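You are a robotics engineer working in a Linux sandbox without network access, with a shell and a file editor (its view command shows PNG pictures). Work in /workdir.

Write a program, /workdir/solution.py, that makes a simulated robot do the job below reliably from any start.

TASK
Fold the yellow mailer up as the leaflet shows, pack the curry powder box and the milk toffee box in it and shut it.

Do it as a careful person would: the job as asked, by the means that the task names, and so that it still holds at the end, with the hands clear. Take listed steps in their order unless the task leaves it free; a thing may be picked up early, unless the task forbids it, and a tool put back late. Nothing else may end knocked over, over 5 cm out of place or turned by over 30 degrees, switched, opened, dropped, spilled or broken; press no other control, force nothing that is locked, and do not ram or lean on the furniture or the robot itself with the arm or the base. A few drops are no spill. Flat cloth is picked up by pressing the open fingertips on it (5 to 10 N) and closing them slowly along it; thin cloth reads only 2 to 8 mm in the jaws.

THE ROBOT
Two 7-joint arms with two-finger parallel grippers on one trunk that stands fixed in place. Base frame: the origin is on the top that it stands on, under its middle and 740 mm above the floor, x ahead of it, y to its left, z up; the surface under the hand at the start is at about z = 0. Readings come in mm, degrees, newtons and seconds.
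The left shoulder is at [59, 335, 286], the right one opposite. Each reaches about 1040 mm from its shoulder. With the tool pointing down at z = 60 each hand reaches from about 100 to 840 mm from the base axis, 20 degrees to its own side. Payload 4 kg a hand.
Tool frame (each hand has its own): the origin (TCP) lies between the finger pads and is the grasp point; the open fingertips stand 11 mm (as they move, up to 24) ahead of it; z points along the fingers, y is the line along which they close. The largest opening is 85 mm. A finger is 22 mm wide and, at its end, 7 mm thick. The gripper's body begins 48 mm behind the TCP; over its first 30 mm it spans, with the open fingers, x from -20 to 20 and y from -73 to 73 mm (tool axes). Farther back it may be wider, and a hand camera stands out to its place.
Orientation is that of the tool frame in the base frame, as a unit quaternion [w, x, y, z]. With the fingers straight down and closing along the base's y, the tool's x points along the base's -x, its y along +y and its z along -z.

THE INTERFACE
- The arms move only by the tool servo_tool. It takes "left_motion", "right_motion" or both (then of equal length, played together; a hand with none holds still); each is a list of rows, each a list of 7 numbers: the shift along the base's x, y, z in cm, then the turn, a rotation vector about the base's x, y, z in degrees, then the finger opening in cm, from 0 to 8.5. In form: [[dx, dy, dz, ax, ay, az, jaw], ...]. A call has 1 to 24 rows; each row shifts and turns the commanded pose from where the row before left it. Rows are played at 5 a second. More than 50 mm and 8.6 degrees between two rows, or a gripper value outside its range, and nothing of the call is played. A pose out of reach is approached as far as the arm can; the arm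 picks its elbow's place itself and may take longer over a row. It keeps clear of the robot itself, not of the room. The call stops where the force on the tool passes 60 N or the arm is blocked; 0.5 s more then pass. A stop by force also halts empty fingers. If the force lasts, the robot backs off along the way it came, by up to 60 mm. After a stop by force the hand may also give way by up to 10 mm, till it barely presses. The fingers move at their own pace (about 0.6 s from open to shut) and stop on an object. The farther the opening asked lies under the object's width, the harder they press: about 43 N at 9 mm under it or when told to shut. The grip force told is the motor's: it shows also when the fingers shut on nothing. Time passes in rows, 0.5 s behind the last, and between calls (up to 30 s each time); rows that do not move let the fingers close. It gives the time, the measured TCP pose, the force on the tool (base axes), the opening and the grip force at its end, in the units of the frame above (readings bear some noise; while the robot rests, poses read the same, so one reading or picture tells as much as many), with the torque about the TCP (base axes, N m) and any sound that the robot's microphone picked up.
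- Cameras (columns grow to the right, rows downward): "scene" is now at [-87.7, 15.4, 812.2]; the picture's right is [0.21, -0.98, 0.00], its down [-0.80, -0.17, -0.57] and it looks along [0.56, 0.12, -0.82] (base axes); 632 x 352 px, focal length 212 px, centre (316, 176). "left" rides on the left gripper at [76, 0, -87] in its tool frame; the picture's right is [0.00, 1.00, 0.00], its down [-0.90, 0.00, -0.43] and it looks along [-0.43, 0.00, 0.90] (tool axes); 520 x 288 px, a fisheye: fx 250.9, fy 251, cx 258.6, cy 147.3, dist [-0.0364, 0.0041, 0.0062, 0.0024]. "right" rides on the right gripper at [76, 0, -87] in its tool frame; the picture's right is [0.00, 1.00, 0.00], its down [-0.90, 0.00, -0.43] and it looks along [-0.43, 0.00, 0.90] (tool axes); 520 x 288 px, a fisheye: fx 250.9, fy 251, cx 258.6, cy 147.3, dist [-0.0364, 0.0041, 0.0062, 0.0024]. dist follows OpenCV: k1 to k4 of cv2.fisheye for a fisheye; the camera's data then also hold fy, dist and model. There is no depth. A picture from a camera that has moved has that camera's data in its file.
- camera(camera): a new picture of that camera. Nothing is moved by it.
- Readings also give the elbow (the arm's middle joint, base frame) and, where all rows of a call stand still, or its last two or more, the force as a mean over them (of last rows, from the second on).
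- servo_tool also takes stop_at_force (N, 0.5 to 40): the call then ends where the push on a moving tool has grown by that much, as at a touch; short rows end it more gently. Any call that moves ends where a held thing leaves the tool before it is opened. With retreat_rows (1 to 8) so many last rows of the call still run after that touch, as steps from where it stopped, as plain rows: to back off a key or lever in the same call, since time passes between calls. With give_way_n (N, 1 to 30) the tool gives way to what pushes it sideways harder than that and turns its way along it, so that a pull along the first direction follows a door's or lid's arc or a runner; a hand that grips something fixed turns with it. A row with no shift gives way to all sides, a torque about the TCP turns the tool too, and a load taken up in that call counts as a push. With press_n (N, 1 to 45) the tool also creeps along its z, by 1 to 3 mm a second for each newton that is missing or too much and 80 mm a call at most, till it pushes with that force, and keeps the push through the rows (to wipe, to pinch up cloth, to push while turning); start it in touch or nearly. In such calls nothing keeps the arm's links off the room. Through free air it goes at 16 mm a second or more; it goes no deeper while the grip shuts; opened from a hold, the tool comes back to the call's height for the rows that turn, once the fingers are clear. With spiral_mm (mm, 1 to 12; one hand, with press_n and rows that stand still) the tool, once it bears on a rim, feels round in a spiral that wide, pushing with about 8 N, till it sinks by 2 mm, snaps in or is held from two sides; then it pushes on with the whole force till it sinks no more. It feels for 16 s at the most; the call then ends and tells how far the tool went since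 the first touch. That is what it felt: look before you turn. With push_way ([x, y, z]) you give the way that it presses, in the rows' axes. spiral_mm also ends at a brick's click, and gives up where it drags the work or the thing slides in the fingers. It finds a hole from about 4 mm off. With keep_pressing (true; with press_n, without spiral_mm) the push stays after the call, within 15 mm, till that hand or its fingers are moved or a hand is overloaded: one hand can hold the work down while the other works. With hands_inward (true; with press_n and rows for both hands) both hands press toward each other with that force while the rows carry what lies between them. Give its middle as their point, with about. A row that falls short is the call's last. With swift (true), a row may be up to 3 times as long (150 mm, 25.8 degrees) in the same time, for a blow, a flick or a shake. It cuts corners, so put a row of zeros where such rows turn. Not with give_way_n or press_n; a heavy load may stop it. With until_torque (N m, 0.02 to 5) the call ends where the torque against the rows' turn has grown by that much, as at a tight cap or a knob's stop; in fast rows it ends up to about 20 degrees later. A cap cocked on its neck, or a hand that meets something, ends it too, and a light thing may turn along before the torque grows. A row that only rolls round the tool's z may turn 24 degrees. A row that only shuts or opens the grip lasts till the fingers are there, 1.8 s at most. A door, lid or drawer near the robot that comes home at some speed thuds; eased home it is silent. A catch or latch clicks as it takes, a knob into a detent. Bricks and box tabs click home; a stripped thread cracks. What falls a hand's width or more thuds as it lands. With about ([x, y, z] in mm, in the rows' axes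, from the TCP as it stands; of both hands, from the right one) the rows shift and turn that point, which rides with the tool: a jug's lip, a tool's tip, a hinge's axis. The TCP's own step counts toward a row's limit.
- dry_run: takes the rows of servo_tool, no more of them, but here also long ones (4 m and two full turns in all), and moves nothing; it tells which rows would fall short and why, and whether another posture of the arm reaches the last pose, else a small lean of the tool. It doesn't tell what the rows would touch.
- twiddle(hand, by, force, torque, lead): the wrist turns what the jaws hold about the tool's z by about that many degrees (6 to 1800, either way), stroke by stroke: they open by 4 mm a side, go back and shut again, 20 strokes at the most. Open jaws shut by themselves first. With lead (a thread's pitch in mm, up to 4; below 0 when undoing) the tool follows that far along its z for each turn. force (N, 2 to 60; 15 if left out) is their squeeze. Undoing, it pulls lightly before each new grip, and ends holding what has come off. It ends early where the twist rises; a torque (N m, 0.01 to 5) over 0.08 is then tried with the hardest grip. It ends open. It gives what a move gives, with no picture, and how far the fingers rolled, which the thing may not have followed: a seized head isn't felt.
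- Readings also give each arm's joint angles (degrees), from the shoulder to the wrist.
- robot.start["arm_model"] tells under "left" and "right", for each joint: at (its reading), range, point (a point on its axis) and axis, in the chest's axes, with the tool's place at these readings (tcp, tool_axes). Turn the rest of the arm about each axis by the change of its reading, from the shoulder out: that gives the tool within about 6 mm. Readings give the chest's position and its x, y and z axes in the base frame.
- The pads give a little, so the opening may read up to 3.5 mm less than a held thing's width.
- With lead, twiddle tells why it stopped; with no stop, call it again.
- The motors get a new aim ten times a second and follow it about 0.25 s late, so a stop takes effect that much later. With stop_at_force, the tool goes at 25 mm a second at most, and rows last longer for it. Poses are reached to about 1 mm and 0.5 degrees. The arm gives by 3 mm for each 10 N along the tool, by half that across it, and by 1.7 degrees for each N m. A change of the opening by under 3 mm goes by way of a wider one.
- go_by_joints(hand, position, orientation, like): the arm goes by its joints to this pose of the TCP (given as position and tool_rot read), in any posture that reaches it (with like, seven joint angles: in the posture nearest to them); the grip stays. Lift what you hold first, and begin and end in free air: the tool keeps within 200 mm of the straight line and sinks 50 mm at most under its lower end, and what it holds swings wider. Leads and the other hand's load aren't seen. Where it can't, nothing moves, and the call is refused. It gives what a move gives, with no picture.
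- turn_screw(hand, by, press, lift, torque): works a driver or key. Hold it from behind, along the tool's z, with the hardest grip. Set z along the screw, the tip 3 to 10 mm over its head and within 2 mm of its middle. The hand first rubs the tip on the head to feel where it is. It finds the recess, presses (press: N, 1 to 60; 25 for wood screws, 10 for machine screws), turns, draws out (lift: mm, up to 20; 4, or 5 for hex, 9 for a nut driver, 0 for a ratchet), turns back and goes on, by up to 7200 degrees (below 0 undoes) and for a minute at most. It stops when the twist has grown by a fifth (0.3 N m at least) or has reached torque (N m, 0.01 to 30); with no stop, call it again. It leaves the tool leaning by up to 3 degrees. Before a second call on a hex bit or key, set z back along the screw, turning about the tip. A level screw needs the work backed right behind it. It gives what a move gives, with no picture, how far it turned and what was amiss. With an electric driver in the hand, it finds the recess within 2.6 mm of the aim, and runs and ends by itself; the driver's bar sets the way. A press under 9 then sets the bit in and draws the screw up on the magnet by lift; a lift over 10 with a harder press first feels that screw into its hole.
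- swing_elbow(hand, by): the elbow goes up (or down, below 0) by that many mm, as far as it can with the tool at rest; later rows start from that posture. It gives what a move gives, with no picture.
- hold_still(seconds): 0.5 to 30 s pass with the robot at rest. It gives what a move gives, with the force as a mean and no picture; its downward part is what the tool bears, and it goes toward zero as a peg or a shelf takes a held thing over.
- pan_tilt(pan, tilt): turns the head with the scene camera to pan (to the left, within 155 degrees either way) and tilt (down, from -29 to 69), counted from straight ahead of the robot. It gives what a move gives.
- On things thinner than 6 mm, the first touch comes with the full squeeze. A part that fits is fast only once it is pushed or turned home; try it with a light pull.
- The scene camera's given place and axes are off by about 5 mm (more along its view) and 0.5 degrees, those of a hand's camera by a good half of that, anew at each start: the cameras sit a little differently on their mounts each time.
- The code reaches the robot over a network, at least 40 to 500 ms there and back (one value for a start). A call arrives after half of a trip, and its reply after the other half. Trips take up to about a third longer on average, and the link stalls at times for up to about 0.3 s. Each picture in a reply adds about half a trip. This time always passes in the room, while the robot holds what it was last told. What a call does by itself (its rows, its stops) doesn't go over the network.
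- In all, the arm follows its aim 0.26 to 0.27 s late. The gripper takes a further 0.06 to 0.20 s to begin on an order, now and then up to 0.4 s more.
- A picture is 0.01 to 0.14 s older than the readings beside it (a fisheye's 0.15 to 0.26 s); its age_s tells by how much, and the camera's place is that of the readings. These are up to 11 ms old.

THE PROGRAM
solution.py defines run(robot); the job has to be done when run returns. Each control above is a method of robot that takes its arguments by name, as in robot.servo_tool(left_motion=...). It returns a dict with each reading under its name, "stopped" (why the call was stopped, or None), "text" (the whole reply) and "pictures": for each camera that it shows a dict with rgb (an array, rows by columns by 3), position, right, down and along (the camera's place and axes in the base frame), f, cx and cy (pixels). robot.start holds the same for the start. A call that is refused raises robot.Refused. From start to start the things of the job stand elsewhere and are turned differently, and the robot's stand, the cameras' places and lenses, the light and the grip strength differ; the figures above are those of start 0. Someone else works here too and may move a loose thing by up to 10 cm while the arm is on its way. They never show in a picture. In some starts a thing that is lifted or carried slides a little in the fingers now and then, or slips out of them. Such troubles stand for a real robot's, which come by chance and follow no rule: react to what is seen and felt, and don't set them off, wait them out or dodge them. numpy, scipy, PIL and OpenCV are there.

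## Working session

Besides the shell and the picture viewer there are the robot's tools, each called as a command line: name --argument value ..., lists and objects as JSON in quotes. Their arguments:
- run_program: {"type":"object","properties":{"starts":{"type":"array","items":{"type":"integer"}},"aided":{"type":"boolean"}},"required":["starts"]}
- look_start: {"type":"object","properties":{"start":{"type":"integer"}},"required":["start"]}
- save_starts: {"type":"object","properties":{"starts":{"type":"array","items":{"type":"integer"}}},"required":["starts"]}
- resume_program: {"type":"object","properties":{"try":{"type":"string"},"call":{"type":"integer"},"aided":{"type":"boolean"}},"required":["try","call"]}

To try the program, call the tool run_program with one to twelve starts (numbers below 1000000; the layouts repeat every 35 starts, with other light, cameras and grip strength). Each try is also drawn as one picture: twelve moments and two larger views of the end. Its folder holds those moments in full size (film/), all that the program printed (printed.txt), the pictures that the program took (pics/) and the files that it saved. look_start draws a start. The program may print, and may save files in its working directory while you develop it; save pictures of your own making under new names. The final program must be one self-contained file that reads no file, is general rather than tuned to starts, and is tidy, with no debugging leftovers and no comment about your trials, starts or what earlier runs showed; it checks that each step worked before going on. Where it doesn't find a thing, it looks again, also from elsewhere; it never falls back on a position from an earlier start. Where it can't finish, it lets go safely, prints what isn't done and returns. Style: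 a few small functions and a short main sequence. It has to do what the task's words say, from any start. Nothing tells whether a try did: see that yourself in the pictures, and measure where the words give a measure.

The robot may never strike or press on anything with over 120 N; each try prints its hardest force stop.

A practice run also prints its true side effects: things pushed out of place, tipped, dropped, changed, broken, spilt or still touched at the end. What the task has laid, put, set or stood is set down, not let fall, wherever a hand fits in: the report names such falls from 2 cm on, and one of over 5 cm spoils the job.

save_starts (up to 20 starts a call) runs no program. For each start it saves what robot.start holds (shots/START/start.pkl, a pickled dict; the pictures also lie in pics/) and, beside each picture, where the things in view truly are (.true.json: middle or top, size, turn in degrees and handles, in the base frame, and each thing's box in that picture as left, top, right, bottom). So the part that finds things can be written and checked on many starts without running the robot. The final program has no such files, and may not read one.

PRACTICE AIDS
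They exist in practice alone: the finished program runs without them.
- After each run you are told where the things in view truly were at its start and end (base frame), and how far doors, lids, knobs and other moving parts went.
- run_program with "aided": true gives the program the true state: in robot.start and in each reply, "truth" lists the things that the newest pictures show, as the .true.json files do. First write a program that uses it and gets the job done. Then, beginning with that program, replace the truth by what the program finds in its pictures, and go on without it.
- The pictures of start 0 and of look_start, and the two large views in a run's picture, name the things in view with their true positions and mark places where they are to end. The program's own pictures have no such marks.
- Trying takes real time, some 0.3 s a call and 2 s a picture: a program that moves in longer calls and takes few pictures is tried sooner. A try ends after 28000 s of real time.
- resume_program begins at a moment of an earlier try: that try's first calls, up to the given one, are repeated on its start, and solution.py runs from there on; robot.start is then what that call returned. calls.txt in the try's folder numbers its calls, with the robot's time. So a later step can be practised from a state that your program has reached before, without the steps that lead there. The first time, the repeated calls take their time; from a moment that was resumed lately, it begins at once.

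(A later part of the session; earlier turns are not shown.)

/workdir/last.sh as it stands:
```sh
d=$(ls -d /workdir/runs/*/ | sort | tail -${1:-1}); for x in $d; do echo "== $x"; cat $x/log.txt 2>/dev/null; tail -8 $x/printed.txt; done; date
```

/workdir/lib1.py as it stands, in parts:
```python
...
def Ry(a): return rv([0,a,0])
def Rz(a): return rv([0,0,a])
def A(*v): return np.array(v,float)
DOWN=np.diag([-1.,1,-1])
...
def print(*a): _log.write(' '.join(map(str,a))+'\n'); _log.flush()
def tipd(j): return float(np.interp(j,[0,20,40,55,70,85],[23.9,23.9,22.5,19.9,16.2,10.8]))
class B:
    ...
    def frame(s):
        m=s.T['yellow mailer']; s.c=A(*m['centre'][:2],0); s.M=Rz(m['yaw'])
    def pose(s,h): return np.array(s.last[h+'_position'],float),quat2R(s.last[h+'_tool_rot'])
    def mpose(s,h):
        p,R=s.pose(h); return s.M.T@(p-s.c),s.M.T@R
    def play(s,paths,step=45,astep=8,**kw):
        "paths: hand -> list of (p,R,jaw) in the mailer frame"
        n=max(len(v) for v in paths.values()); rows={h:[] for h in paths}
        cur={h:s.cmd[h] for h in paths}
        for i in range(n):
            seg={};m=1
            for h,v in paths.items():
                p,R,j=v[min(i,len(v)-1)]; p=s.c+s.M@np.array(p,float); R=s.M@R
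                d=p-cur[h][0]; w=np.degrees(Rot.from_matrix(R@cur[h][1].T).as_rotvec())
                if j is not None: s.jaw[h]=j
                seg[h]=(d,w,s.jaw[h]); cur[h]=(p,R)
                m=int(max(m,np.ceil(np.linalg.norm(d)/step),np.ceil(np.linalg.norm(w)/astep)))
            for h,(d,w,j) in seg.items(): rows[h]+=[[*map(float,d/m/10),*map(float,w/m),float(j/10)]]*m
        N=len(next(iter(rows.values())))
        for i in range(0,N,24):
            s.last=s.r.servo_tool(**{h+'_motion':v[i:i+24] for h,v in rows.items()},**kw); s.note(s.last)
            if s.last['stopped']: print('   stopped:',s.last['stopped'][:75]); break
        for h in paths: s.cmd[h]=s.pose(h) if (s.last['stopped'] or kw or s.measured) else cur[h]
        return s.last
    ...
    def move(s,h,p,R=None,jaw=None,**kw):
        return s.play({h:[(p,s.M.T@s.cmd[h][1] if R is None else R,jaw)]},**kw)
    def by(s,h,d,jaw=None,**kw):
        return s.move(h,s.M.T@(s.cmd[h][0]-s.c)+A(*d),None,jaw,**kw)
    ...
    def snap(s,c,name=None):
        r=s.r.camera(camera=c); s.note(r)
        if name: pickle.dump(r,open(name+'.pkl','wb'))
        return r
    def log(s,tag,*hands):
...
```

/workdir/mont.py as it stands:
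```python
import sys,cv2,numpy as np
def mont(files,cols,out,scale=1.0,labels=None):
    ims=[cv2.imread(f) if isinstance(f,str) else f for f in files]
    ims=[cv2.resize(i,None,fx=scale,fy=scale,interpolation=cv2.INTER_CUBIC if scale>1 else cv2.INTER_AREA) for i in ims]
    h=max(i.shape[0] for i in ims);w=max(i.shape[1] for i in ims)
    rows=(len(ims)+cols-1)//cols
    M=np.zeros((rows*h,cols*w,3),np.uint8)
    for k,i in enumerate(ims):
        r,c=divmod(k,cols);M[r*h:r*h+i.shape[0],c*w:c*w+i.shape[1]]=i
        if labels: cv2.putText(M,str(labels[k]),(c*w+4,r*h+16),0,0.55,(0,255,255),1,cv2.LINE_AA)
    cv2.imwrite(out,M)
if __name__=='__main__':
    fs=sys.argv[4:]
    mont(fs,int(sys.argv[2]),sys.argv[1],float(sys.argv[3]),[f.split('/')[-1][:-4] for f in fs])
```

```bash
cd /workdir; ./last.sh | cut -d'|' -f1,2; d=$(ls -d runs/*/ | tail -1); python3 -c "
import pickle
from mont import *
L=[pickle.load(open('$d/s%d.pkl'%i,'rb'))['pictures']['right']['rgb'][...,::-1].copy() for i in range(3)]
L+=[pickle.load(open('$d/p%d.pkl'%i,'rb'))['pictures']['scene']['rgb'][...,::-1].copy() for i in range(5)]
mont(L,3,'v/a.png',1.0)"
```

```text
== /workdir/runs/009_start1/
right hand would fall short: row 1 (row 1: the arm would meet the robot's body; short by 35.0 mm and 0.0 degrees; no clear posture reaches the last pose from here; it does with the tool turned by [0.0, 15.0, 0.0] degrees about the base axes)
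{'stopped': None, 'right hand would fall short': "row 1 (row 1: the arm would meet the robot's body; short by 35.0 mm and 0.0 degrees; no clear posture reaches the last pose from here; it does with the tool turned by [0.0, 15.0, 0.0] degrees about the base axes)", 'pictures': {}}
(160, 0, 30) every row is in reach
(130, 0, 30) every row is in reach
(110, 0, 30) every row is in reach
(90, 0, 30) right hand would fall short: row 2 (row 2: the arm would meet the robot's body; short by 20.0 mm and 0.0 degrees; no clear posture reaches the last pose from here; it does with the tool turned by [-11.0, 11.0, 0.0] degrees about the base axes)
(0, -100, 30) right hand would fall short: row 2 (row 2: the arm would meet the robot's body; short by 40.0 mm and 0.0 degrees; no clear posture reaches the last pose from here)
(0, -150, 30) right hand would fall short: row 2 (row 2: joint 4 at its end (1 is at the shoulder); short by 149.0 mm and 0.0 degrees; no clear posture reaches the last pose from here; it does with the tool turned by [-15.0, 0.0, 0.0] degrees about the base axes)
(-70, -150, 30) right hand would fall short: row 2 (row 2: joint 4 at its end (1 is at the shoulder); short by 177.0 mm and 0.0 degrees; no clear posture reaches the last pose from here; it does with the tool turned by [-15.0, 0.0, 0.0] degrees about the base axes)
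(60, -200, 30) right hand would fall short: row 2 (row 2: joint 4 at its end (1 is at the shoulder); short by 160.0 mm and 0.0 degrees; no clear posture reaches the last pose from here; it does with the tool turned by [-30.0, 0.0, 0.0] degrees about the base axes)
(60, -230, 30) right hand would fall short: row 2 (row 2: joint 4 at its end (1 is at the shoulder); short by 178.0 mm and 0.0 degrees; no clear posture reaches the last pose from here)
(180, -330, 30) right hand would fall short: row 2 (row 2: joint 4 at its end (1 is at the shoulder); short by 112.0 mm and 0.0 degrees; no clear posture reaches the last pose from here; it does with the tool turned by [-21.0, 21.0, 0.0] degrees about the base axes)
(150, -330, 30) right hand would fall short: row 2 (row 2: joint 4 at its end (1 is at the shoulder); short by 134.0 mm and 0.0 degrees; no clear posture reaches the last pose from here)
   7.8 side           R [261.1 -20.8 150.7] f[ 0.3 -0.6 -0.6] j85.1 | 
  10.1 side           R [ 259.8 -116.4  151.4] f[-0.5  0.7  0.3] j85.1 | 
  12.5 side           R [ 259.5 -117.3  151.4] f[ 0.  -0.8  1.4] j85.1 | 
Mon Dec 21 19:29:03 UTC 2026
```

View /workdir/v/a.png

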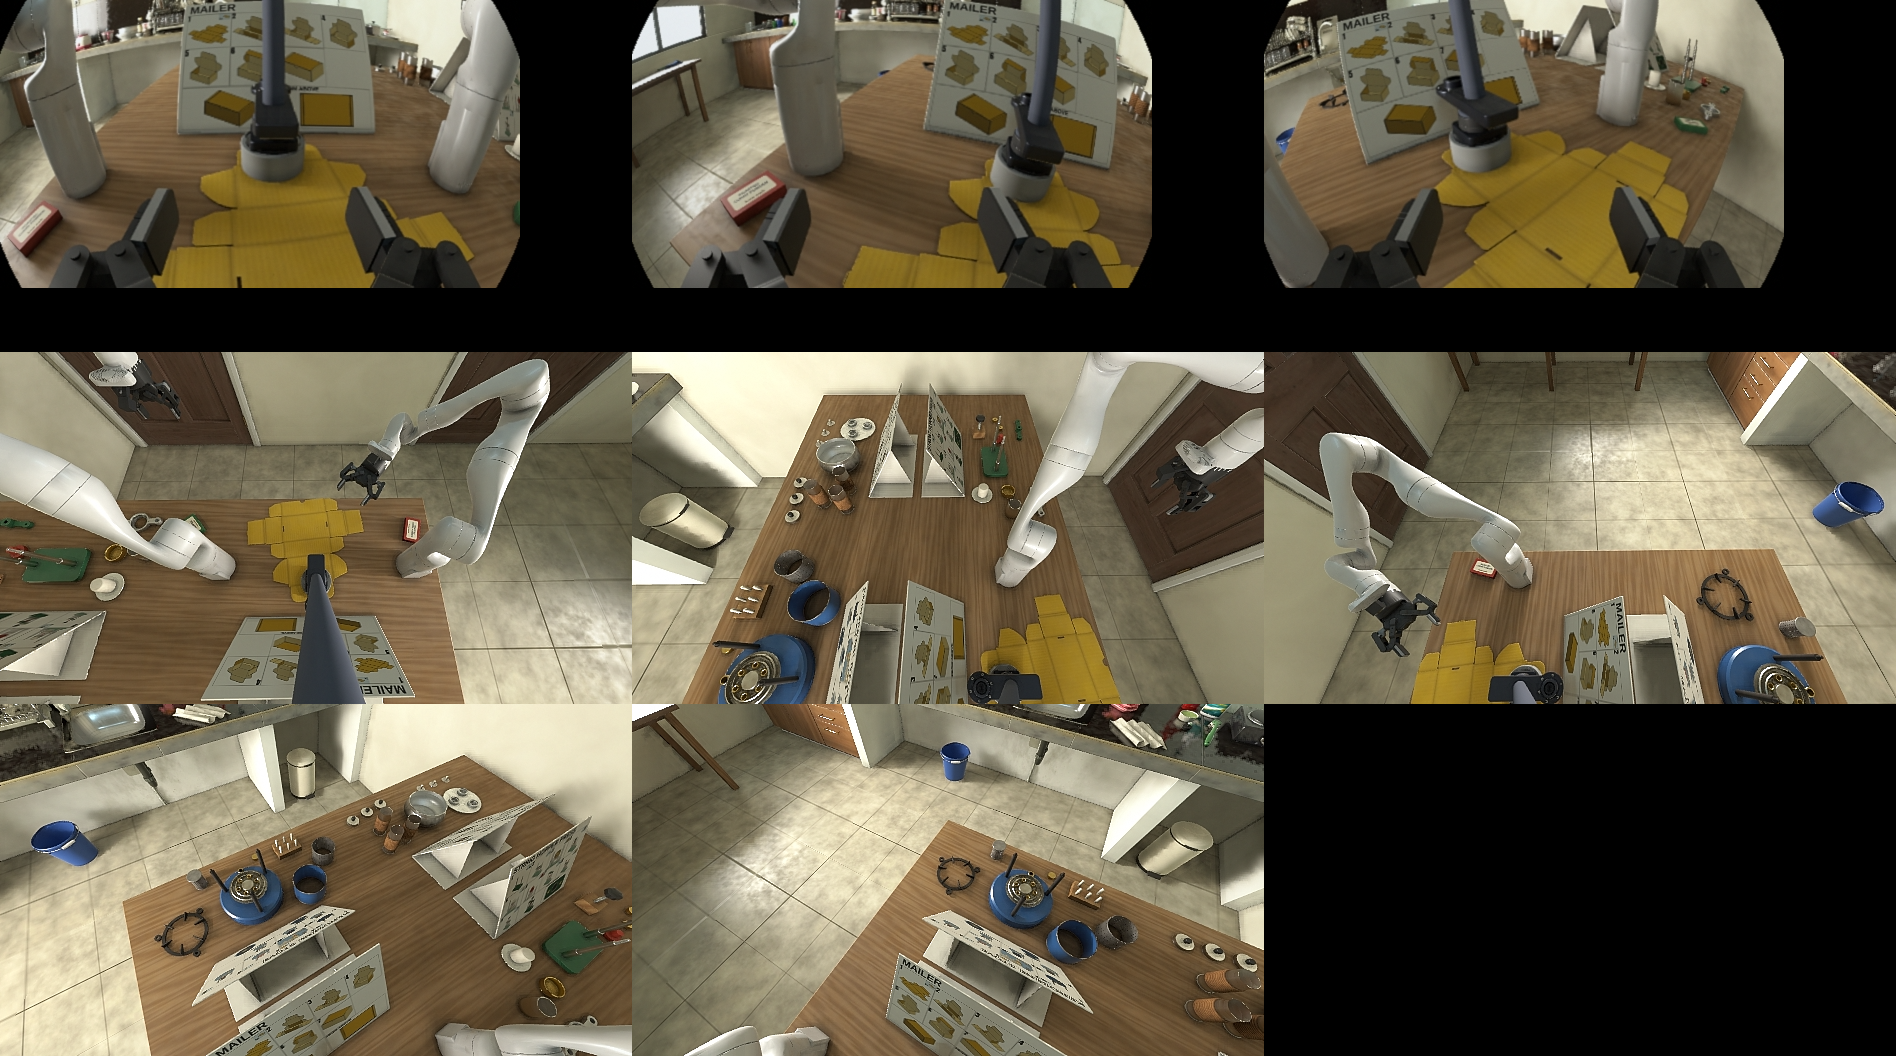

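```bash
cd /workdir; cat lib1.py > solution.py; cat >> solution.py <<'E'
def run(robot):
    b=B(robot); b.frame()
    RL=DOWN@Rz(90)
    b.by('left',[0,0,100]); b.move('left',[200,-100,250])
    b.move('right',[-45,-125,130])
    R=DOWN@Rz(180)
    b.move('right',[-35,-52,130],R,40)
    b.move('right',[-35,-52,50],R,40); b.log('down','right')
    b.by('right',[0,0,0],0); b.log('grip','right')
    for i in range(8):
        b.by('right',[0,0,15],step=5); b.log('up','right')
        if i in (2,7): b.snap('scene'); b.snap('left'); b.log('seen','right')
E
tail -3 runs/008*/calls.txt
```

```text
90 149.0 s hold_still
91 179.7 s hold_still
92 179.8 s camera
```

resume_program --try "008_start1" --call 92 --aided true

```text
start 1: the program ran to its end; ended at 202 s after 18 calls; force stops 2, the hardest at 66 N; side effects: none; picture: runs/010_start1/film.png
truly, at the start (base frame, mm): yellow mailer middle [209.0, 39.0, 2.0], turned 96.0 degrees; curry powder box middle [188.0, -357.0, 9.0], turned 165.0 degrees; yellow mailer inside top [205.0, 38.0, 3.0], turned 96.0 degrees; milk toffee box middle [214.0, 454.0, 9.0], turned 40.0 degrees; yellow mailer left front ear middle [300.0, -59.0, 2.0], turned to -0.0 degrees (shut 90.0, open 0.0); yellow mailer right front ear middle [277.0, 155.0, 2.0], turned to -0.0 degrees (shut 90.0, open 0.0); yellow mailer front wall middle [290.0, 48.0, 2.0], turned to 0.0 degrees (shut 90.0, open 0.0); yellow mailer left outer wall middle [221.0, -79.0, 2.0], turned to -0.0 degrees (shut 90.0, open 0.0); yellow mailer left wall top middle [225.0, -113.0, 2.0], turned to -0.0 degrees (shut 90.0, open 0.0); yellow mailer left inner wall middle [229.0, -146.0, 2.0], turned to -0.0 degrees (shut 90.0, open 0.0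); yellow mailer right inner wall middle [188.0, 224.0, 2.0], turned to -0.0 degrees (shut 90.0, open 0.0); yellow mailer right wall top middle [192.0, 191.0, 2.0], turned to -0.0 degrees (shut 90.0, open 0.0); yellow mailer right outer wall middle [196.0, 157.0, 2.0], turned to -0.0 degrees (shut 90.0, open 0.0); yellow mailer left back ear middle [140.0, -77.0, 2.0], turned to 0.0 degrees (shut 90.0, open 0.0); yellow mailer back wall middle [127.0, 30.0, 2.0], turned to -0.0 degrees (shut 90.0, open 0.0)
truly, at the end (base frame, mm): yellow mailer middle [203.0, 39.0, 2.0], turned 94.0 degrees; curry powder box middle [188.0, -357.0, 9.0], turned 165.0 degrees; yellow mailer inside top [199.0, 39.0, 3.0], turned 94.0 degrees; milk toffee box middle [214.0, 454.0, 9.0], turned 40.0 degrees; yellow mailer front wall middle [284.0, 44.0, 3.0], turned to 2.4 degrees (shut 90.0, open 0.0); yellow mailer left front ear middle [290.0, -63.0, 3.0], turned to 0.1 degrees (shut 90.0, open 0.0); yellow mailer left outer wall middle [210.0, -80.0, 2.0], turned to 0.1 degrees (shut 90.0, open 0.0); yellow mailer left wall top middle [212.0, -114.0, 2.0], turned to -0.0 degrees (shut 90.0, open 0.0); yellow mailer back wall middle [121.0, 34.0, 2.0], turned to 0.0 degrees (shut 90.0, open 0.0); yellow mailer right front ear middle [277.0, 151.0, 3.0], turned to 1.2 degrees (shut 90.0, open 0.0); yellow mailer left back ear middle [129.0, -73.0, 2.0], turned to 0.0 degrees (shut 90.0, open 0.0); yellow mailer left inner wall middle [214.0, -146.0, 2.0], turned to -0.0 degrees (shut 90.0, open 0.0); yellow mailer right outer wall middle [195.0, 158.0, 2.0], turned to 0.1 degrees (shut 90.0, open 0.0); yellow mailer right wall top middle [193.0, 192.0, 2.0], turned to -0.0 degrees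 (shut 90.0, open 0.0); yellow mailer right back ear middle [116.0, 141.0, 2.0], turned to 0.1 degrees (shut 90.0, open 0.0); yellow mailer right inner wall middle [191.0, 225.0, 2.0], turned to -0.0 degrees (shut 90.0, open 0.0)
truly, parts that move: yellow mailer left front ear turns from 90 (shut) to 0 (open) degrees: -0 at the start, -0 to 0.1 on the way, 0.1 at the end; yellow mailer right front ear turns from 90 (shut) to 0 (open) degrees: -0 at the start, -0 to 1.4 on the way, 1.2 at the end; yellow mailer front wall turns from 90 (shut) to 0 (open) degrees: 0 at the start, 0 to 16.5 on the way, 2.4 at the end; yellow mailer left outer wall turns from 90 (shut) to 0 (open) degrees: -0 at the start, -0 to 0.2 on the way, 0.1 at the end; yellow mailer left wall top turns from 90 (shut) to 0 (open) degrees: -0 at the start, -0 to -0 on the way, -0 at the end; yellow mailer left inner wall turns from 90 (shut) to 0 (open) degrees: -0 at the start, -0 to -0 on the way, -0 at the end; yellow mailer right inner wall turns from 90 (shut) to 0 (open) degrees: -0 at the start, -0 to -0 on the way, -0 at the end; yellow mailer right wall top turns from 90 (shut) to 0 (open) degrees: -0 at the start, -0 to -0 on the way, -0 at the end
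```

```bash
cd /workdir; ./last.sh
```

```text
== /workdir/runs/010_start1/
 189.6 down           R [-33.3 -53.8  48.7] f[-1.   0.3 -0.1] j39.8 | F=2 rfe=1 | m[0. 0. 2.] yaw94.0 tilt0
 190.8 grip           R [-33.7 -53.3  48.5] f[-0.6  0.2 -0.4] j0.0 | F=2 rfe=1 | m[0. 0. 2.] yaw94.0 tilt0
 192.1 up             R [-34.  -54.3  65.1] f[ 0.1  0.9 -0.1] j0.0 | F=2 rfe=1 | m[0. 0. 2.] yaw94.0 tilt0
 193.3 up             R [-34.7 -54.7  79. ] f[-0.7  0.4  0. ] j0.0 | F=2 rfe=1 | m[0. 0. 2.] yaw94.0 tilt0
 194.6 up             R [-34.1 -53.6  93.4] f[ 0.   0.5 -1. ] j0.0 | F=2 rfe=1 | m[0. 0. 2.] yaw94.0 tilt0
 194.6 seen           R [-34.1 -53.6  93.4] f[ 0.   0.5 -1. ] j0.0 | F=2 rfe=1 | m[0. 0. 2.] yaw94.0 tilt0
 196.2 up             R [-34.3 -53.6 108.6] f[ 0.4 -0.5 -0.6] j0.0 | F=2 rfe=1 | m[0. 0. 2.] yaw94.0 tilt0
 197.5 up             R [-34.6 -54.1 124.5] f[-0.4 -0.1 -0.7] j0.0 | F=2 rfe=1 | m[0. 0. 2.] yaw94.0 tilt0
 198.7 up             R [-33.4 -54.5 139. ] f[ 0.5 -0.6  0.2] j0.0 | F=2 rfe=1 | m[0. 0. 2.] yaw94.0 tilt0
 200.1 up             R [-34.2 -54.1 154.4] f[-0.3 -0.3  0.2] j0.0 | F=2 rfe=1 | m[0. 0. 2.] yaw94.0 tilt0
 201.3 up             R [-34.8 -53.  169. ] f[0.2 0.7 0.5] j0.0 | F=2 rfe=1 | m[0. 0. 2.] yaw94.0 tilt0
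 201.3 seen           R [-34.8 -53.  169. ] f[0.2 0.7 0.5] j0.0 | F=2 rfe=1 | m[0. 0. 2.] yaw94.0 tilt0
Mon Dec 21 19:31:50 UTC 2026
```

```bash
cd /workdir; cat >> lib1.py <<'E'
def hold(b,h,xy,R,jaw=85,n=30):
    b.move(h,[*xy,110],R,jaw); b.move(h,[*xy,tipd(jaw)+9],R)
    b.by(h,[0,0,-12],stop_at_force=4,step=4)
    b.by(h,[0,0,0],press_n=n); b.by(h,[0,0,0],press_n=n,keep_pressing=True); b.log('hold',h)
def lift(b,h,edge,n,r,R,half,angles,N=12):
    "edge: point on the free edge; n: outward direction; half: finger half size along n"
    edge=A(*edge,0);n=A(*n,0);Z=A(0,0,1)
    p=edge+n*(half+4)
    b.move(h,p+Z*100,R,0); b.move(h,p+Z*30); b.move(h,p+Z*23.2,step=3); b.log('down',h)
    def way(a): return list(map(float,b.M@(-n*np.cos(np.radians(a))-Z*np.sin(np.radians(a)))))
    b.by(h,-n*5,press_n=N,push_way=way(0),step=1); b.log('edge',h)
    a=0
    for a1 in angles:
        t0,t=np.radians([a,a1])
        b.by(h,-n*r*(np.cos(t0)-np.cos(t))+Z*r*(np.sin(t)-np.sin(t0)),press_n=N,push_way=way((a+a1)/2),step=3); b.log(f'arc{a1}',h); a=a1
    b.by(h,n*25+Z*25); b.log('rel',h)
E
cat lib1.py > solution.py; cat >> solution.py <<'E'
def run(robot):
    b=B(robot); b.frame()
    RL=DOWN@Rz(90)
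    b.play({'right':[([-200,-60,150],RL,0)],'left':[([60,0,120],RL,85)]})
    hold(b,'left',(20,0),RL)
    lift(b,'right',(-215,25),(-1,0),62,RL,7,(10,20,35,50,65,80,95))
    b.by('left',[0,0,100]); b.move('left',[240,-25,120])
    hold(b,'right',(-20,0),RL)
    lift(b,'left',(215,-25),(1,0),62,RL,7,(15,30,50,70))
    b.by('right',[0,0,100]); b.move('right',[-100,-150,150])
    hold(b,'left',(30,30),RL)
    lift(b,'right',(-40,-113),(0,-1),61.5,RL,11,(15,30,50,70,90))
    b.snap('scene')
    b.move('right',[-40,-135,100]);b.move('right',[-40,-135,45]);b.move('right',[-40,-70,55],step=10);b.move('right',[-40,-30,65],step=10); b.log('push','right')
    b.move('right',[-40,-100,100]); b.log('rel','right')
    b.by('left',[0,0,100]); b.move('left',[200,-100,250])
    b.move('right',[-45,-125,130])
    R=DOWN@Rz(180)
    b.move('right',[-35,-62,130],R,60)
    b.move('right',[-35,-62,50],R,60); b.log('down','right')
    b.move('right',[-35,-53,50],R,0); b.log('grip','right')
    for i in range(6):
        b.by('right',[0,0,20],step=5); b.log('up','right')
        if i in (2,5): b.snap('scene'); b.snap('left'); b.log('seen','right')
E
```

```text
(no output)
```

run_program --starts '[1]' --aided true

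```text
start 1: the program ran to its end; ended at 103 s after 73 calls; force stops 0; side effects: parcel front is still touched; picture: runs/011_start1/film.png
truly, at the start (base frame, mm): yellow mailer middle [209.0, 39.0, 2.0], turned 96.0 degrees; curry powder box middle [188.0, -357.0, 9.0], turned 165.0 degrees; yellow mailer inside top [205.0, 38.0, 3.0], turned 96.0 degrees; milk toffee box middle [214.0, 454.0, 9.0], turned 40.0 degrees; yellow mailer left front ear middle [300.0, -59.0, 2.0], turned to -0.0 degrees (shut 90.0, open 0.0); yellow mailer right front ear middle [277.0, 155.0, 2.0], turned to -0.0 degrees (shut 90.0, open 0.0); yellow mailer front wall middle [290.0, 48.0, 2.0], turned to 0.0 degrees (shut 90.0, open 0.0); yellow mailer left outer wall middle [221.0, -79.0, 2.0], turned to -0.0 degrees (shut 90.0, open 0.0); yellow mailer left wall top middle [225.0, -113.0, 2.0], turned to -0.0 degrees (shut 90.0, open 0.0); yellow mailer left inner wall middle [229.0, -146.0, 2.0], turned to -0.0 degrees (shut 90.0, open 0.0); yellow mailer right inner wall middle [188.0, 224.0, 2.0], turned to -0.0 degrees (shut 90.0, open 0.0); yellow mailer right wall top middle [192.0, 191.0, 2.0], turned to -0.0 degrees (shut 90.0, open 0.0); yellow mailer right outer wall middle [196.0, 157.0, 2.0], turned to -0.0 degrees (shut 90.0, open 0.0); yellow mailer left back ear middle [140.0, -77.0, 2.0], turned to 0.0 degrees (shut 90.0, open 0.0); yellow mailer back wall middle [127.0, 30.0, 2.0], turned to -0.0 degrees (shut 90.0, open 0.0)
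truly, at the end (base frame, mm): yellow mailer middle [255.0, 43.0, 64.0], turned 96.0 degrees; curry powder box middle [188.0, -357.0, 9.0], turned 165.0 degrees; yellow mailer inside top [251.0, 43.0, 64.0], turned 96.0 degrees; milk toffee box middle [214.0, 454.0, 9.0], turned 40.0 degrees; yellow mailer front wall middle [305.0, 48.0, 112.0], turned to 66.8 degrees (shut 90.0, open 0.0); yellow mailer left front ear middle [316.0, -59.0, 111.0], turned to 0.0 degrees (shut 90.0, open 0.0); yellow mailer left outer wall middle [268.0, -75.0, 64.0], turned to 0.0 degrees (shut 90.0, open 0.0); yellow mailer right front ear middle [293.0, 155.0, 111.0], turned to 0.0 degrees (shut 90.0, open 0.0); yellow mailer left wall top middle [271.0, -109.0, 64.0], turned to -0.0 degrees (shut 90.0, open 0.0); yellow mailer back wall middle [178.0, 35.0, 37.0], turned to 5.4 degrees (shut 90.0, open 0.0); yellow mailer right outer wall middle [243.0, 162.0, 64.0], turned to 0.0 degrees (shut 90.0, open 0.0); yellow mailer right inner wall middle [236.0, 228.0, 64.0], turned to -0.0 degrees (shut 90.0, open 0.0); yellow mailer left inner wall middle [275.0, -142.0, 64.0], turned to -0.0 degrees (shut 90.0, open 0.0); yellow mailer left back ear middle [191.0, -72.0, 38.0], turned to 0.1 degrees (shut 90.0, open 0.0); yellow mailer right wall top middle [239.0, 195.0, 64.0], turned to 0.0 degrees (shut 90.0, open 0.0); yellow mailer right back ear middle [168.0, 142.0, 38.0], turned to 0.1 degrees (shut 90.0, open 0.0)
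truly, parts that move: yellow mailer left front ear turns from 90 (shut) to 0 (open) degrees: -0 at the start, -0 to -0 on the way, 0 at the end; yellow mailer right front ear turns from 90 (shut) to 0 (open) degrees: -0 at the start, -0 to -0 on the way, 0 at the end; yellow mailer front wall turns from 90 (shut) to 0 (open) degrees: 0 at the start, 0 to 77.3 on the way, 66.8 at the end; yellow mailer left outer wall turns from 90 (shut) to 0 (open) degrees: -0 at the start, -0 to 0.3 on the way, 0 at the end; yellow mailer left wall top turns from 90 (shut) to 0 (open) degrees: -0 at the start, -0 to -0 on the way, -0 at the end; yellow mailer left inner wall turns from 90 (shut) to 0 (open) degrees: -0 at the start, -0 to -0 on the way, -0 at the end; yellow mailer right inner wall turns from 90 (shut) to 0 (open) degrees: -0 at the start, -0 to -0 on the way, -0 at the end; yellow mailer right wall top turns from 90 (shut) to 0 (open) degrees: -0 at the start, -0 to -0 on the way, 0 at the end
```

```bash
cd /workdir; ./last.sh
```

```text
== /workdir/runs/011_start1/
   stopped: stopped in row 3 (left hand): the force on the tool changed by as much as w
   7.5 hold           L [21.2  0.5 13.2] f[ 3.   0.2 26.5] j85.4 |  | m[0. 0. 2.] yaw96.0 tilt0
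  12.3 down           R [-225.1   24.6   91.8] f[ 0.1  0.9 -0.1] j0.0 |  | m[0. 0. 2.] yaw96.0 tilt0
  13.9 edge           R [-195.3   24.5   91.8] f[-0.6  0.5  0. ] j0.0 |  | m[0. 0. 2.] yaw96.0 tilt0
  15.4 arc10          R [-174.    24.4  101.1] f[0.  0.3 0.2] j0.0 |  | m[0. 0. 2.] yaw96.0 tilt0
  16.8 arc20          R [-151.8   24.3  105.3] f[ 0.4 -0.5 -0.6] j0.0 |  | m[0. 0. 2.] yaw96.0 tilt0
  18.7 arc35          R [-120.4   24.7  107.3] f[-0.4 -0.3  0.5] j0.0 |  | m[0. 0. 2.] yaw96.0 tilt0
  20.5 arc50          R [-92.1  24.8 103.9] f[-0.1 -1.3  0.2] j0.0 |  | m[0. 0. 2.] yaw96.0 tilt0
  22.4 arc65          R [-71.1  24.6  96.2] f[-6.1  1.2  0.3] j0.0 |  | m[0. 0. 2.] yaw96.0 tilt0
  26.2 arc80          R [-59.8  25.4  95.1] f[-17.3   1.9   2.8] j0.0 |  | m[0. 0. 2.] yaw96.0 tilt0
  27.0 arc95          R [-59.2  25.   94.8] f[-17.8   2.    3.7] j0.0 |  | m[0. 0. 2.] yaw96.0 tilt0
  28.0 rel            R [-76.   24.3 119. ] f[-0.2  0.5 -0.4] j0.0 |  | m[0. 0. 2.] yaw96.0 tilt0
   stopped: stopped in row 3 (left hand): the held thing left the tool; the commanded p
   stopped: stopped in row 3 (right hand): the force on the tool changed by as much as 
  37.5 hold           R [-9.8 -1.8 12.7] f[-1.5  4.1 20.7] j86.5 |  | m[0.1 1.  2. ] yaw96.0 tilt0
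  41.5 down           L [132.7 -18.5  46.3] f[ 0.5 -0.1 -0.7] j0.2 |  | m[0.1 1.  2. ] yaw96.0 tilt0
  43.1 edge           L [112.  -18.7  47.3] f[7.2 0.  3. ] j0.2 |  | m[0. 0. 2.] yaw96.0 tilt0
  45.0 arc15          L [101.6 -17.9  61.9] f[ 5.7 -0.5  0.5] j0.2 |  | m[0. 0. 2.] yaw96.0 tilt0
  46.8 arc30          L [ 90.5 -17.9  74.7] f[ 7.3 -0.8  1.2] j0.2 |  | m[0. 0. 2.] yaw96.0 tilt0
  49.1 arc50          L [ 78.1 -18.4  83.6] f[15.7 -0.5 -7.5] j0.2 |  | m[0. 0. 2.] yaw96.0 tilt0
  49.9 arc70          L [ 77.3 -18.5  83.7] f[17.1 -0.5 -6.2] j0.2 |  | m[0. 0. 2.] yaw96.0 tilt0
  50.8 rel            L [ 92.8 -17.7 112.4] f[ 0.4 -0.4  0.1] j0.2 |  | m[0. 0. 2.] yaw96.0 tilt0
   stopped: stopped in row 2 (right hand): the held thing left the tool; the commanded 
   stopped: stopped in row 3 (left hand): the force on the tool changed by as much as w
  61.2 hold           L [19.2 30.8 13.2] f[ 4.4  1.3 24.5] j85.6 |  | m[0. 0. 2.] yaw96.0 tilt0
  66.0 down           R [ -44.  -127.2   23.9] f[-0.3 -0.6  0.9] j0.0 |  | m[0. 0. 2.] yaw96.0 tilt0
  67.7 edge           R [ -45.7 -121.2   25.2] f[ -3.  -12.7   0.7] j0.0 | F=1 | m[-0.9  1.1  2. ] yaw96.0 tilt0
  69.5 arc15          R [ -45.9 -118.5   40.8] f[ -3.7 -12.   -0.9] j0.0 | F=16 | m[-0.8  2.1  2. ] yaw96.0 tilt0
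  71.3 arc30          R [ -45.8 -111.7   56.5] f[ -4.3 -11.1   2.6] j0.0 | F=32 | m[-0.8  2.1  2. ] yaw96.0 tilt0
  73.6 arc50          R [-45.3 -96.3  73.8] f[-3.7 -9.5  6.5] j0.0 | F=54 | m[-0.8  2.1  2. ] yaw96.0 tilt0
  75.8 arc70          R [-45.2 -76.2  83.7] f[-4.2 -5.2  8. ] j0.0 | F=75 | m[-0.8  2.1  2. ] yaw96.0 tilt0
  76.7 arc90          R [-45.2 -76.2  83.7] f[-3.4 -6.1  7.3] j0.0 | F=75 | m[-0.8  2.1  2. ] yaw96.0 tilt0
  77.5 rel            R [-43.  -95.5 104.3] f[ 1.   0.2 -1. ] j0.0 | F=37 | m[-0.8  2.1  2. ] yaw96.0 tilt0
  82.5 push           R [-39.1 -75.2  50.2] f[-0.1 -3.6  1.9] j0.0 | F=77 | m[-0.8  2.1  2. ] yaw96.0 tilt0
  83.6 rel            R [ -39.2 -144.4   85. ] f[-0.4 -0.6 -0.6] j0.0 | F=40 | m[-0.8  2.1  2. ] yaw96.0 tilt0
  91.6 down           R [ -32.6 -103.6   35.2] f[ 0.1 -0.2  1.7] j60.2 | F=31 B=-1 | m[-0.8  2.1  2. ] yaw96.0 tilt0
  93.0 grip           R [-32.4 -96.5  41.6] f[-1.5 -1.  12.2] j24.0 | F=28 | m[-2.2 -1.8  2. ] yaw97.0 tilt0
  94.4 up             R [-32.8 -94.5  57.6] f[-1.2  2.4  5.4] j13.3 | F=46 | m[-0.6 -6.   2. ] yaw97.0 tilt0
  95.8 up             R [-33.  -96.9  74.7] f[-0.5  1.   0.6] j5.0 | F=77 B=1 | m[ -0.6 -34.1   2. ] yaw96.0 tilt1
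  97.3 up             R [-32.9 -97.5  94.8] f[-0.1  0.2 -0.1] j3.8 | F=77 B=5 | m[  0.6 -42.3  14. ] yaw96.0 tilt9
  97.3 seen           R [-32.9 -97.5  94.8] f[-0.1  0.2 -0.1] j3.8 | F=77 B=5 | m[ -0.4 -42.2  14. ] yaw96.0 tilt9
  99.2 up             R [-32.5 -96.3 114.6] f[ 0.1 -0.4  0. ] j3.3 | F=73 B=5 | m[  0.6 -42.3  30. ] yaw96.0 tilt13
 100.6 up             R [-33.9 -96.9 134.7] f[ 0.1 -0.6 -0.1] j3.3 | F=70 B=5 | m[ -0.6 -44.2  47. ] yaw96.0 tilt17
 102.2 up             R [-33.5 -97.3 154.7] f[-0.5 -0.1 -0.7] j3.3 | F=67 B=5 | m[ -0.9 -47.2  64. ] yaw96.0 tilt21
 102.2 seen           R [-33.5 -97.3 154.7] f[-0.5 -0.1 -0.7] j3.3 | F=67 B=5 | m[ -0.8 -46.2  64. ] yaw96.0 tilt21
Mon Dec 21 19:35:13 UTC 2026
```

```bash
cd /workdir; d=$(ls -d runs/*/ | tail -1); ls $d/pics | grep png; python3 mont.py v/a.png 2 1.4 $(ls $d/pics/*.png | tail -4)
```

```text
000_left.png
000_right.png
000_scene.png
065_scene.png
083_scene.png
084_left.png
088_scene.png
089_left.png
```

View /workdir/v/a.png

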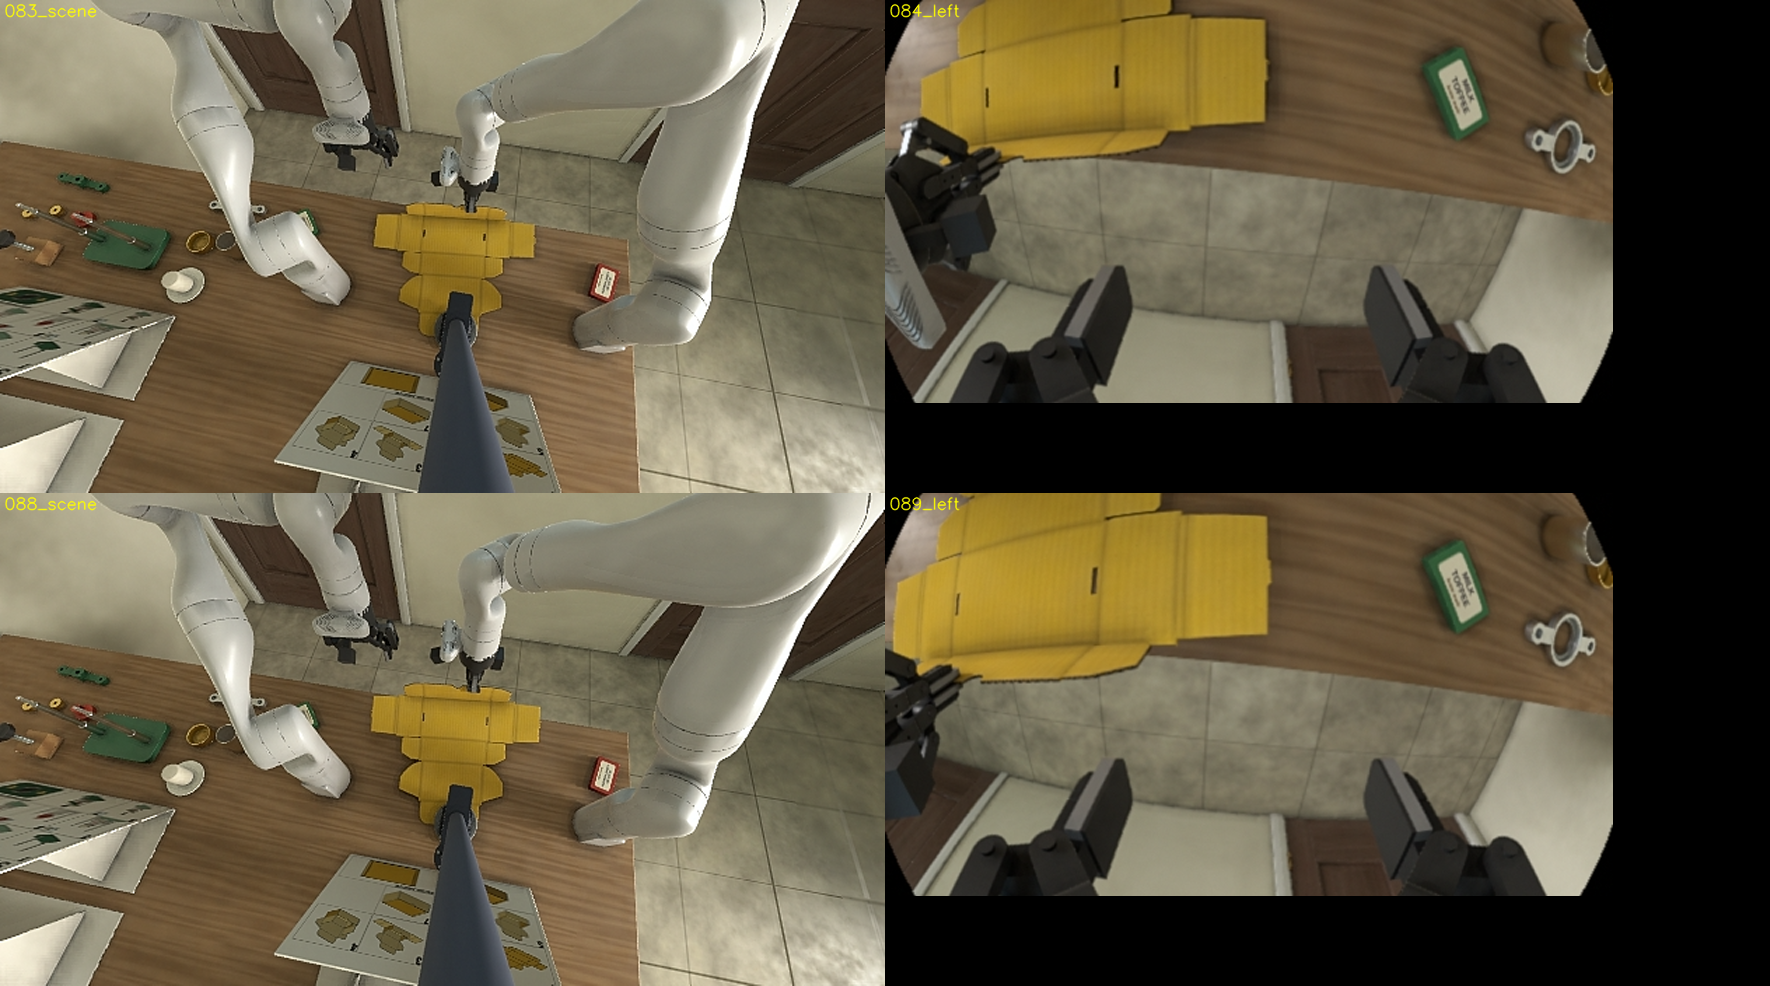

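```bash
cd /workdir; python3 - <<'E'
s=open('lib1.py').read()
s=s.replace("""            if s.last['stopped']: print('   stopped:',s.last['stopped'][:75]); break
        for h in paths: s.cmd[h]=s.pose(h) if (s.last['stopped'] or kw or s.measured) else cur[h]""",
"""            odd=[l for l in s.last['text'].split('\\n') if not l.startswith(('time:','left_','right_','chest','head pan','left joints','right joints'))]
            for l in odd:
                if 'as much as was asked' not in l: print('   >>',l[:260])
            if s.last['stopped']: break
        for h in paths: s.cmd[h]=s.pose(h) if (s.last['stopped'] or kw or np.linalg.norm(s.pose(h)[0]-cur[h][0])>4) else cur[h]""")
open('lib1.py','w').write(s)
E
cat lib1.py > solution.py; cat >> solution.py <<'E'
def run(robot):
    b=B(robot); b.frame()
    RL=DOWN@Rz(90)
    b.move('right',[-250,-100,250],RL)
    b.move('left',[0,0,120],RL,85); b.move('left',[0,0,20]); b.by('left',[0,0,-12],stop_at_force=4,step=4)
    for P in (5,15):
        b.by('left',[0,0,0],press_n=P); b.log(f'press{P}','left')
        for d in ([-30,0,0],[-30,0,0],[60,0,0],[0,30,0],[0,-30,0]):
            b.by('left',d,press_n=P,step=6); b.log('drag','left')
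    for a in (15,0):
        b.move('left',b.mpose('left')[0],Rz(a)@RL,press_n=10,astep=3); b.log(f'turn{a}','left')
    b.by('left',[0,0,30]); b.by('left',[0,0,30],0); b.frame()
    b.play({'left':[([110,0,100],RL,0),([110,0,32],RL,0)],'right':[([-110,0,100],RL,0),([-110,0,32],RL,0)]})
    for h in('left','right'): b.by(h,[0,0,-12],stop_at_force=4,step=4)
    def both(a,t,P):
        b.play({'left':[(Rz(a)@A(110,0,26.8)+t,RL,0)],'right':[(Rz(a)@A(-110,0,26.8)+t,RL,0)]},press_n=P,step=6); b.log(f'both{a}','left','right')
    both(0,A(0,0,0),8)
    for a,t in ((10,(0,-10,0)),(20,(0,-20,0)),(0,(0,-20,0)),(-20,(0,-20,0)),(0,(0,0,0))): both(a,A(*t),8)
    b.play({'left':[([130,-60,200],RL,0)],'right':[([-110,-60,200],RL,0)]})
    # push the curry box against the right arm's base
    b.c=A(0,0,0); b.M=np.eye(3)
    b.move('left',[350,250,250])
    R=Ry(30)@DOWN
    b.move('right',[300,-350,150],R); b.move('right',[275,-350,30],R); b.log('behind','right')
    for i in range(6):
        b.by('right',[-20,3,0],step=5,stop_at_force=8); b.snap('scene'); b.log('push','right'); print(b.seen.get('curry powder box'))
    b.by('right',[40,0,60])
E
```

```text
(no output)
```

run_program --starts '[1]' --aided true

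```text
start 1: the program ran to its end; ended at 70 s after 46 calls; force stops 0; side effects: none; picture: runs/012_start1/film.png
truly, at the start (base frame, mm): yellow mailer middle [209.0, 39.0, 2.0], turned 96.0 degrees; curry powder box middle [188.0, -357.0, 9.0], turned 165.0 degrees; yellow mailer inside top [205.0, 38.0, 3.0], turned 96.0 degrees; milk toffee box middle [214.0, 454.0, 9.0], turned 40.0 degrees; yellow mailer left front ear middle [300.0, -59.0, 2.0], turned to -0.0 degrees (shut 90.0, open 0.0); yellow mailer right front ear middle [277.0, 155.0, 2.0], turned to -0.0 degrees (shut 90.0, open 0.0); yellow mailer front wall middle [290.0, 48.0, 2.0], turned to 0.0 degrees (shut 90.0, open 0.0); yellow mailer left outer wall middle [221.0, -79.0, 2.0], turned to -0.0 degrees (shut 90.0, open 0.0); yellow mailer left wall top middle [225.0, -113.0, 2.0], turned to -0.0 degrees (shut 90.0, open 0.0); yellow mailer left inner wall middle [229.0, -146.0, 2.0], turned to -0.0 degrees (shut 90.0, open 0.0); yellow mailer right inner wall middle [188.0, 224.0, 2.0], turned to -0.0 degrees (shut 90.0, open 0.0); yellow mailer right wall top middle [192.0, 191.0, 2.0], turned to -0.0 degrees (shut 90.0, open 0.0); yellow mailer right outer wall middle [196.0, 157.0, 2.0], turned to -0.0 degrees (shut 90.0, open 0.0); yellow mailer left back ear middle [140.0, -77.0, 2.0], turned to 0.0 degrees (shut 90.0, open 0.0); yellow mailer back wall middle [127.0, 30.0, 2.0], turned to -0.0 degrees (shut 90.0, open 0.0)
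truly, at the end (base frame, mm): yellow mailer middle [200.0, 28.0, 2.0], turned 90.0 degrees; curry powder box middle [95.0, -368.0, 9.0], turned -163.0 degrees; yellow mailer inside top [196.0, 28.0, 3.0], turned 90.0 degrees; milk toffee box middle [214.0, 454.0, 9.0], turned 40.0 degrees; yellow mailer left inner wall middle [202.0, -158.0, 2.0], turned to -0.0 degrees (shut 90.0, open 0.0); yellow mailer left wall top middle [202.0, -125.0, 2.0], turned to 0.2 degrees (shut 90.0, open 0.0); yellow mailer left outer wall middle [201.0, -91.0, 2.0], turned to -0.0 degrees (shut 90.0, open 0.0); yellow mailer left back ear middle [121.0, -80.0, 2.0], turned to 0.7 degrees (shut 90.0, open 0.0); yellow mailer right front ear middle [280.0, 136.0, 2.0], turned to 0.4 degrees (shut 90.0, open 0.0); yellow mailer left front ear middle [282.0, -79.0, 2.0], turned to 0.7 degrees (shut 90.0, open 0.0); yellow mailer right inner wall middle [199.0, 214.0, 2.0], turned to -0.0 degrees (shut 90.0, open 0.0); yellow mailer right wall top middle [199.0, 181.0, 2.0], turned to 0.3 degrees (shut 90.0, open 0.0); yellow mailer right outer wall middle [199.0, 147.0, 2.0], turned to -0.0 degrees (shut 90.0, open 0.0); yellow mailer left lid wing middle [39.0, -72.0, 2.0], turned to 0.4 degrees (shut 90.0, open 0.0); yellow mailer front wall middle [282.0, 29.0, 2.0], turned to 0.7 degrees (shut 90.0, open 0.0); yellow mailer right back ear middle [119.0, 135.0, 2.0], turned to 0.5 degrees (shut 90.0, open 0.0)
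truly, parts that move: yellow mailer left front ear turns from 90 (shut) to 0 (open) degrees: -0 at the start, -0 to 0.7 on the way, 0.7 at the end; yellow mailer right front ear turns from 90 (shut) to 0 (open) degrees: -0 at the start, -0 to 0.4 on the way, 0.4 at the end; yellow mailer front wall turns from 90 (shut) to 0 (open) degrees: 0 at the start, 0 to 0.7 on the way, 0.7 at the end; yellow mailer left outer wall turns from 90 (shut) to 0 (open) degrees: -0 at the start, -0 to 0.6 on the way, -0 at the end; yellow mailer left wall top turns from 90 (shut) to 0 (open) degrees: -0 at the start, -0 to 0.2 on the way, 0.2 at the end; yellow mailer left inner wall turns from 90 (shut) to 0 (open) degrees: -0 at the start, -0 to -0 on the way, -0 at the end; yellow mailer right inner wall turns from 90 (shut) to 0 (open) degrees: -0 at the start, -0 to -0 on the way, -0 at the end; yellow mailer right wall top turns from 90 (shut) to 0 (open) degrees: -0 at the start, -0.1 to 0.3 on the way, 0.3 at the end
```

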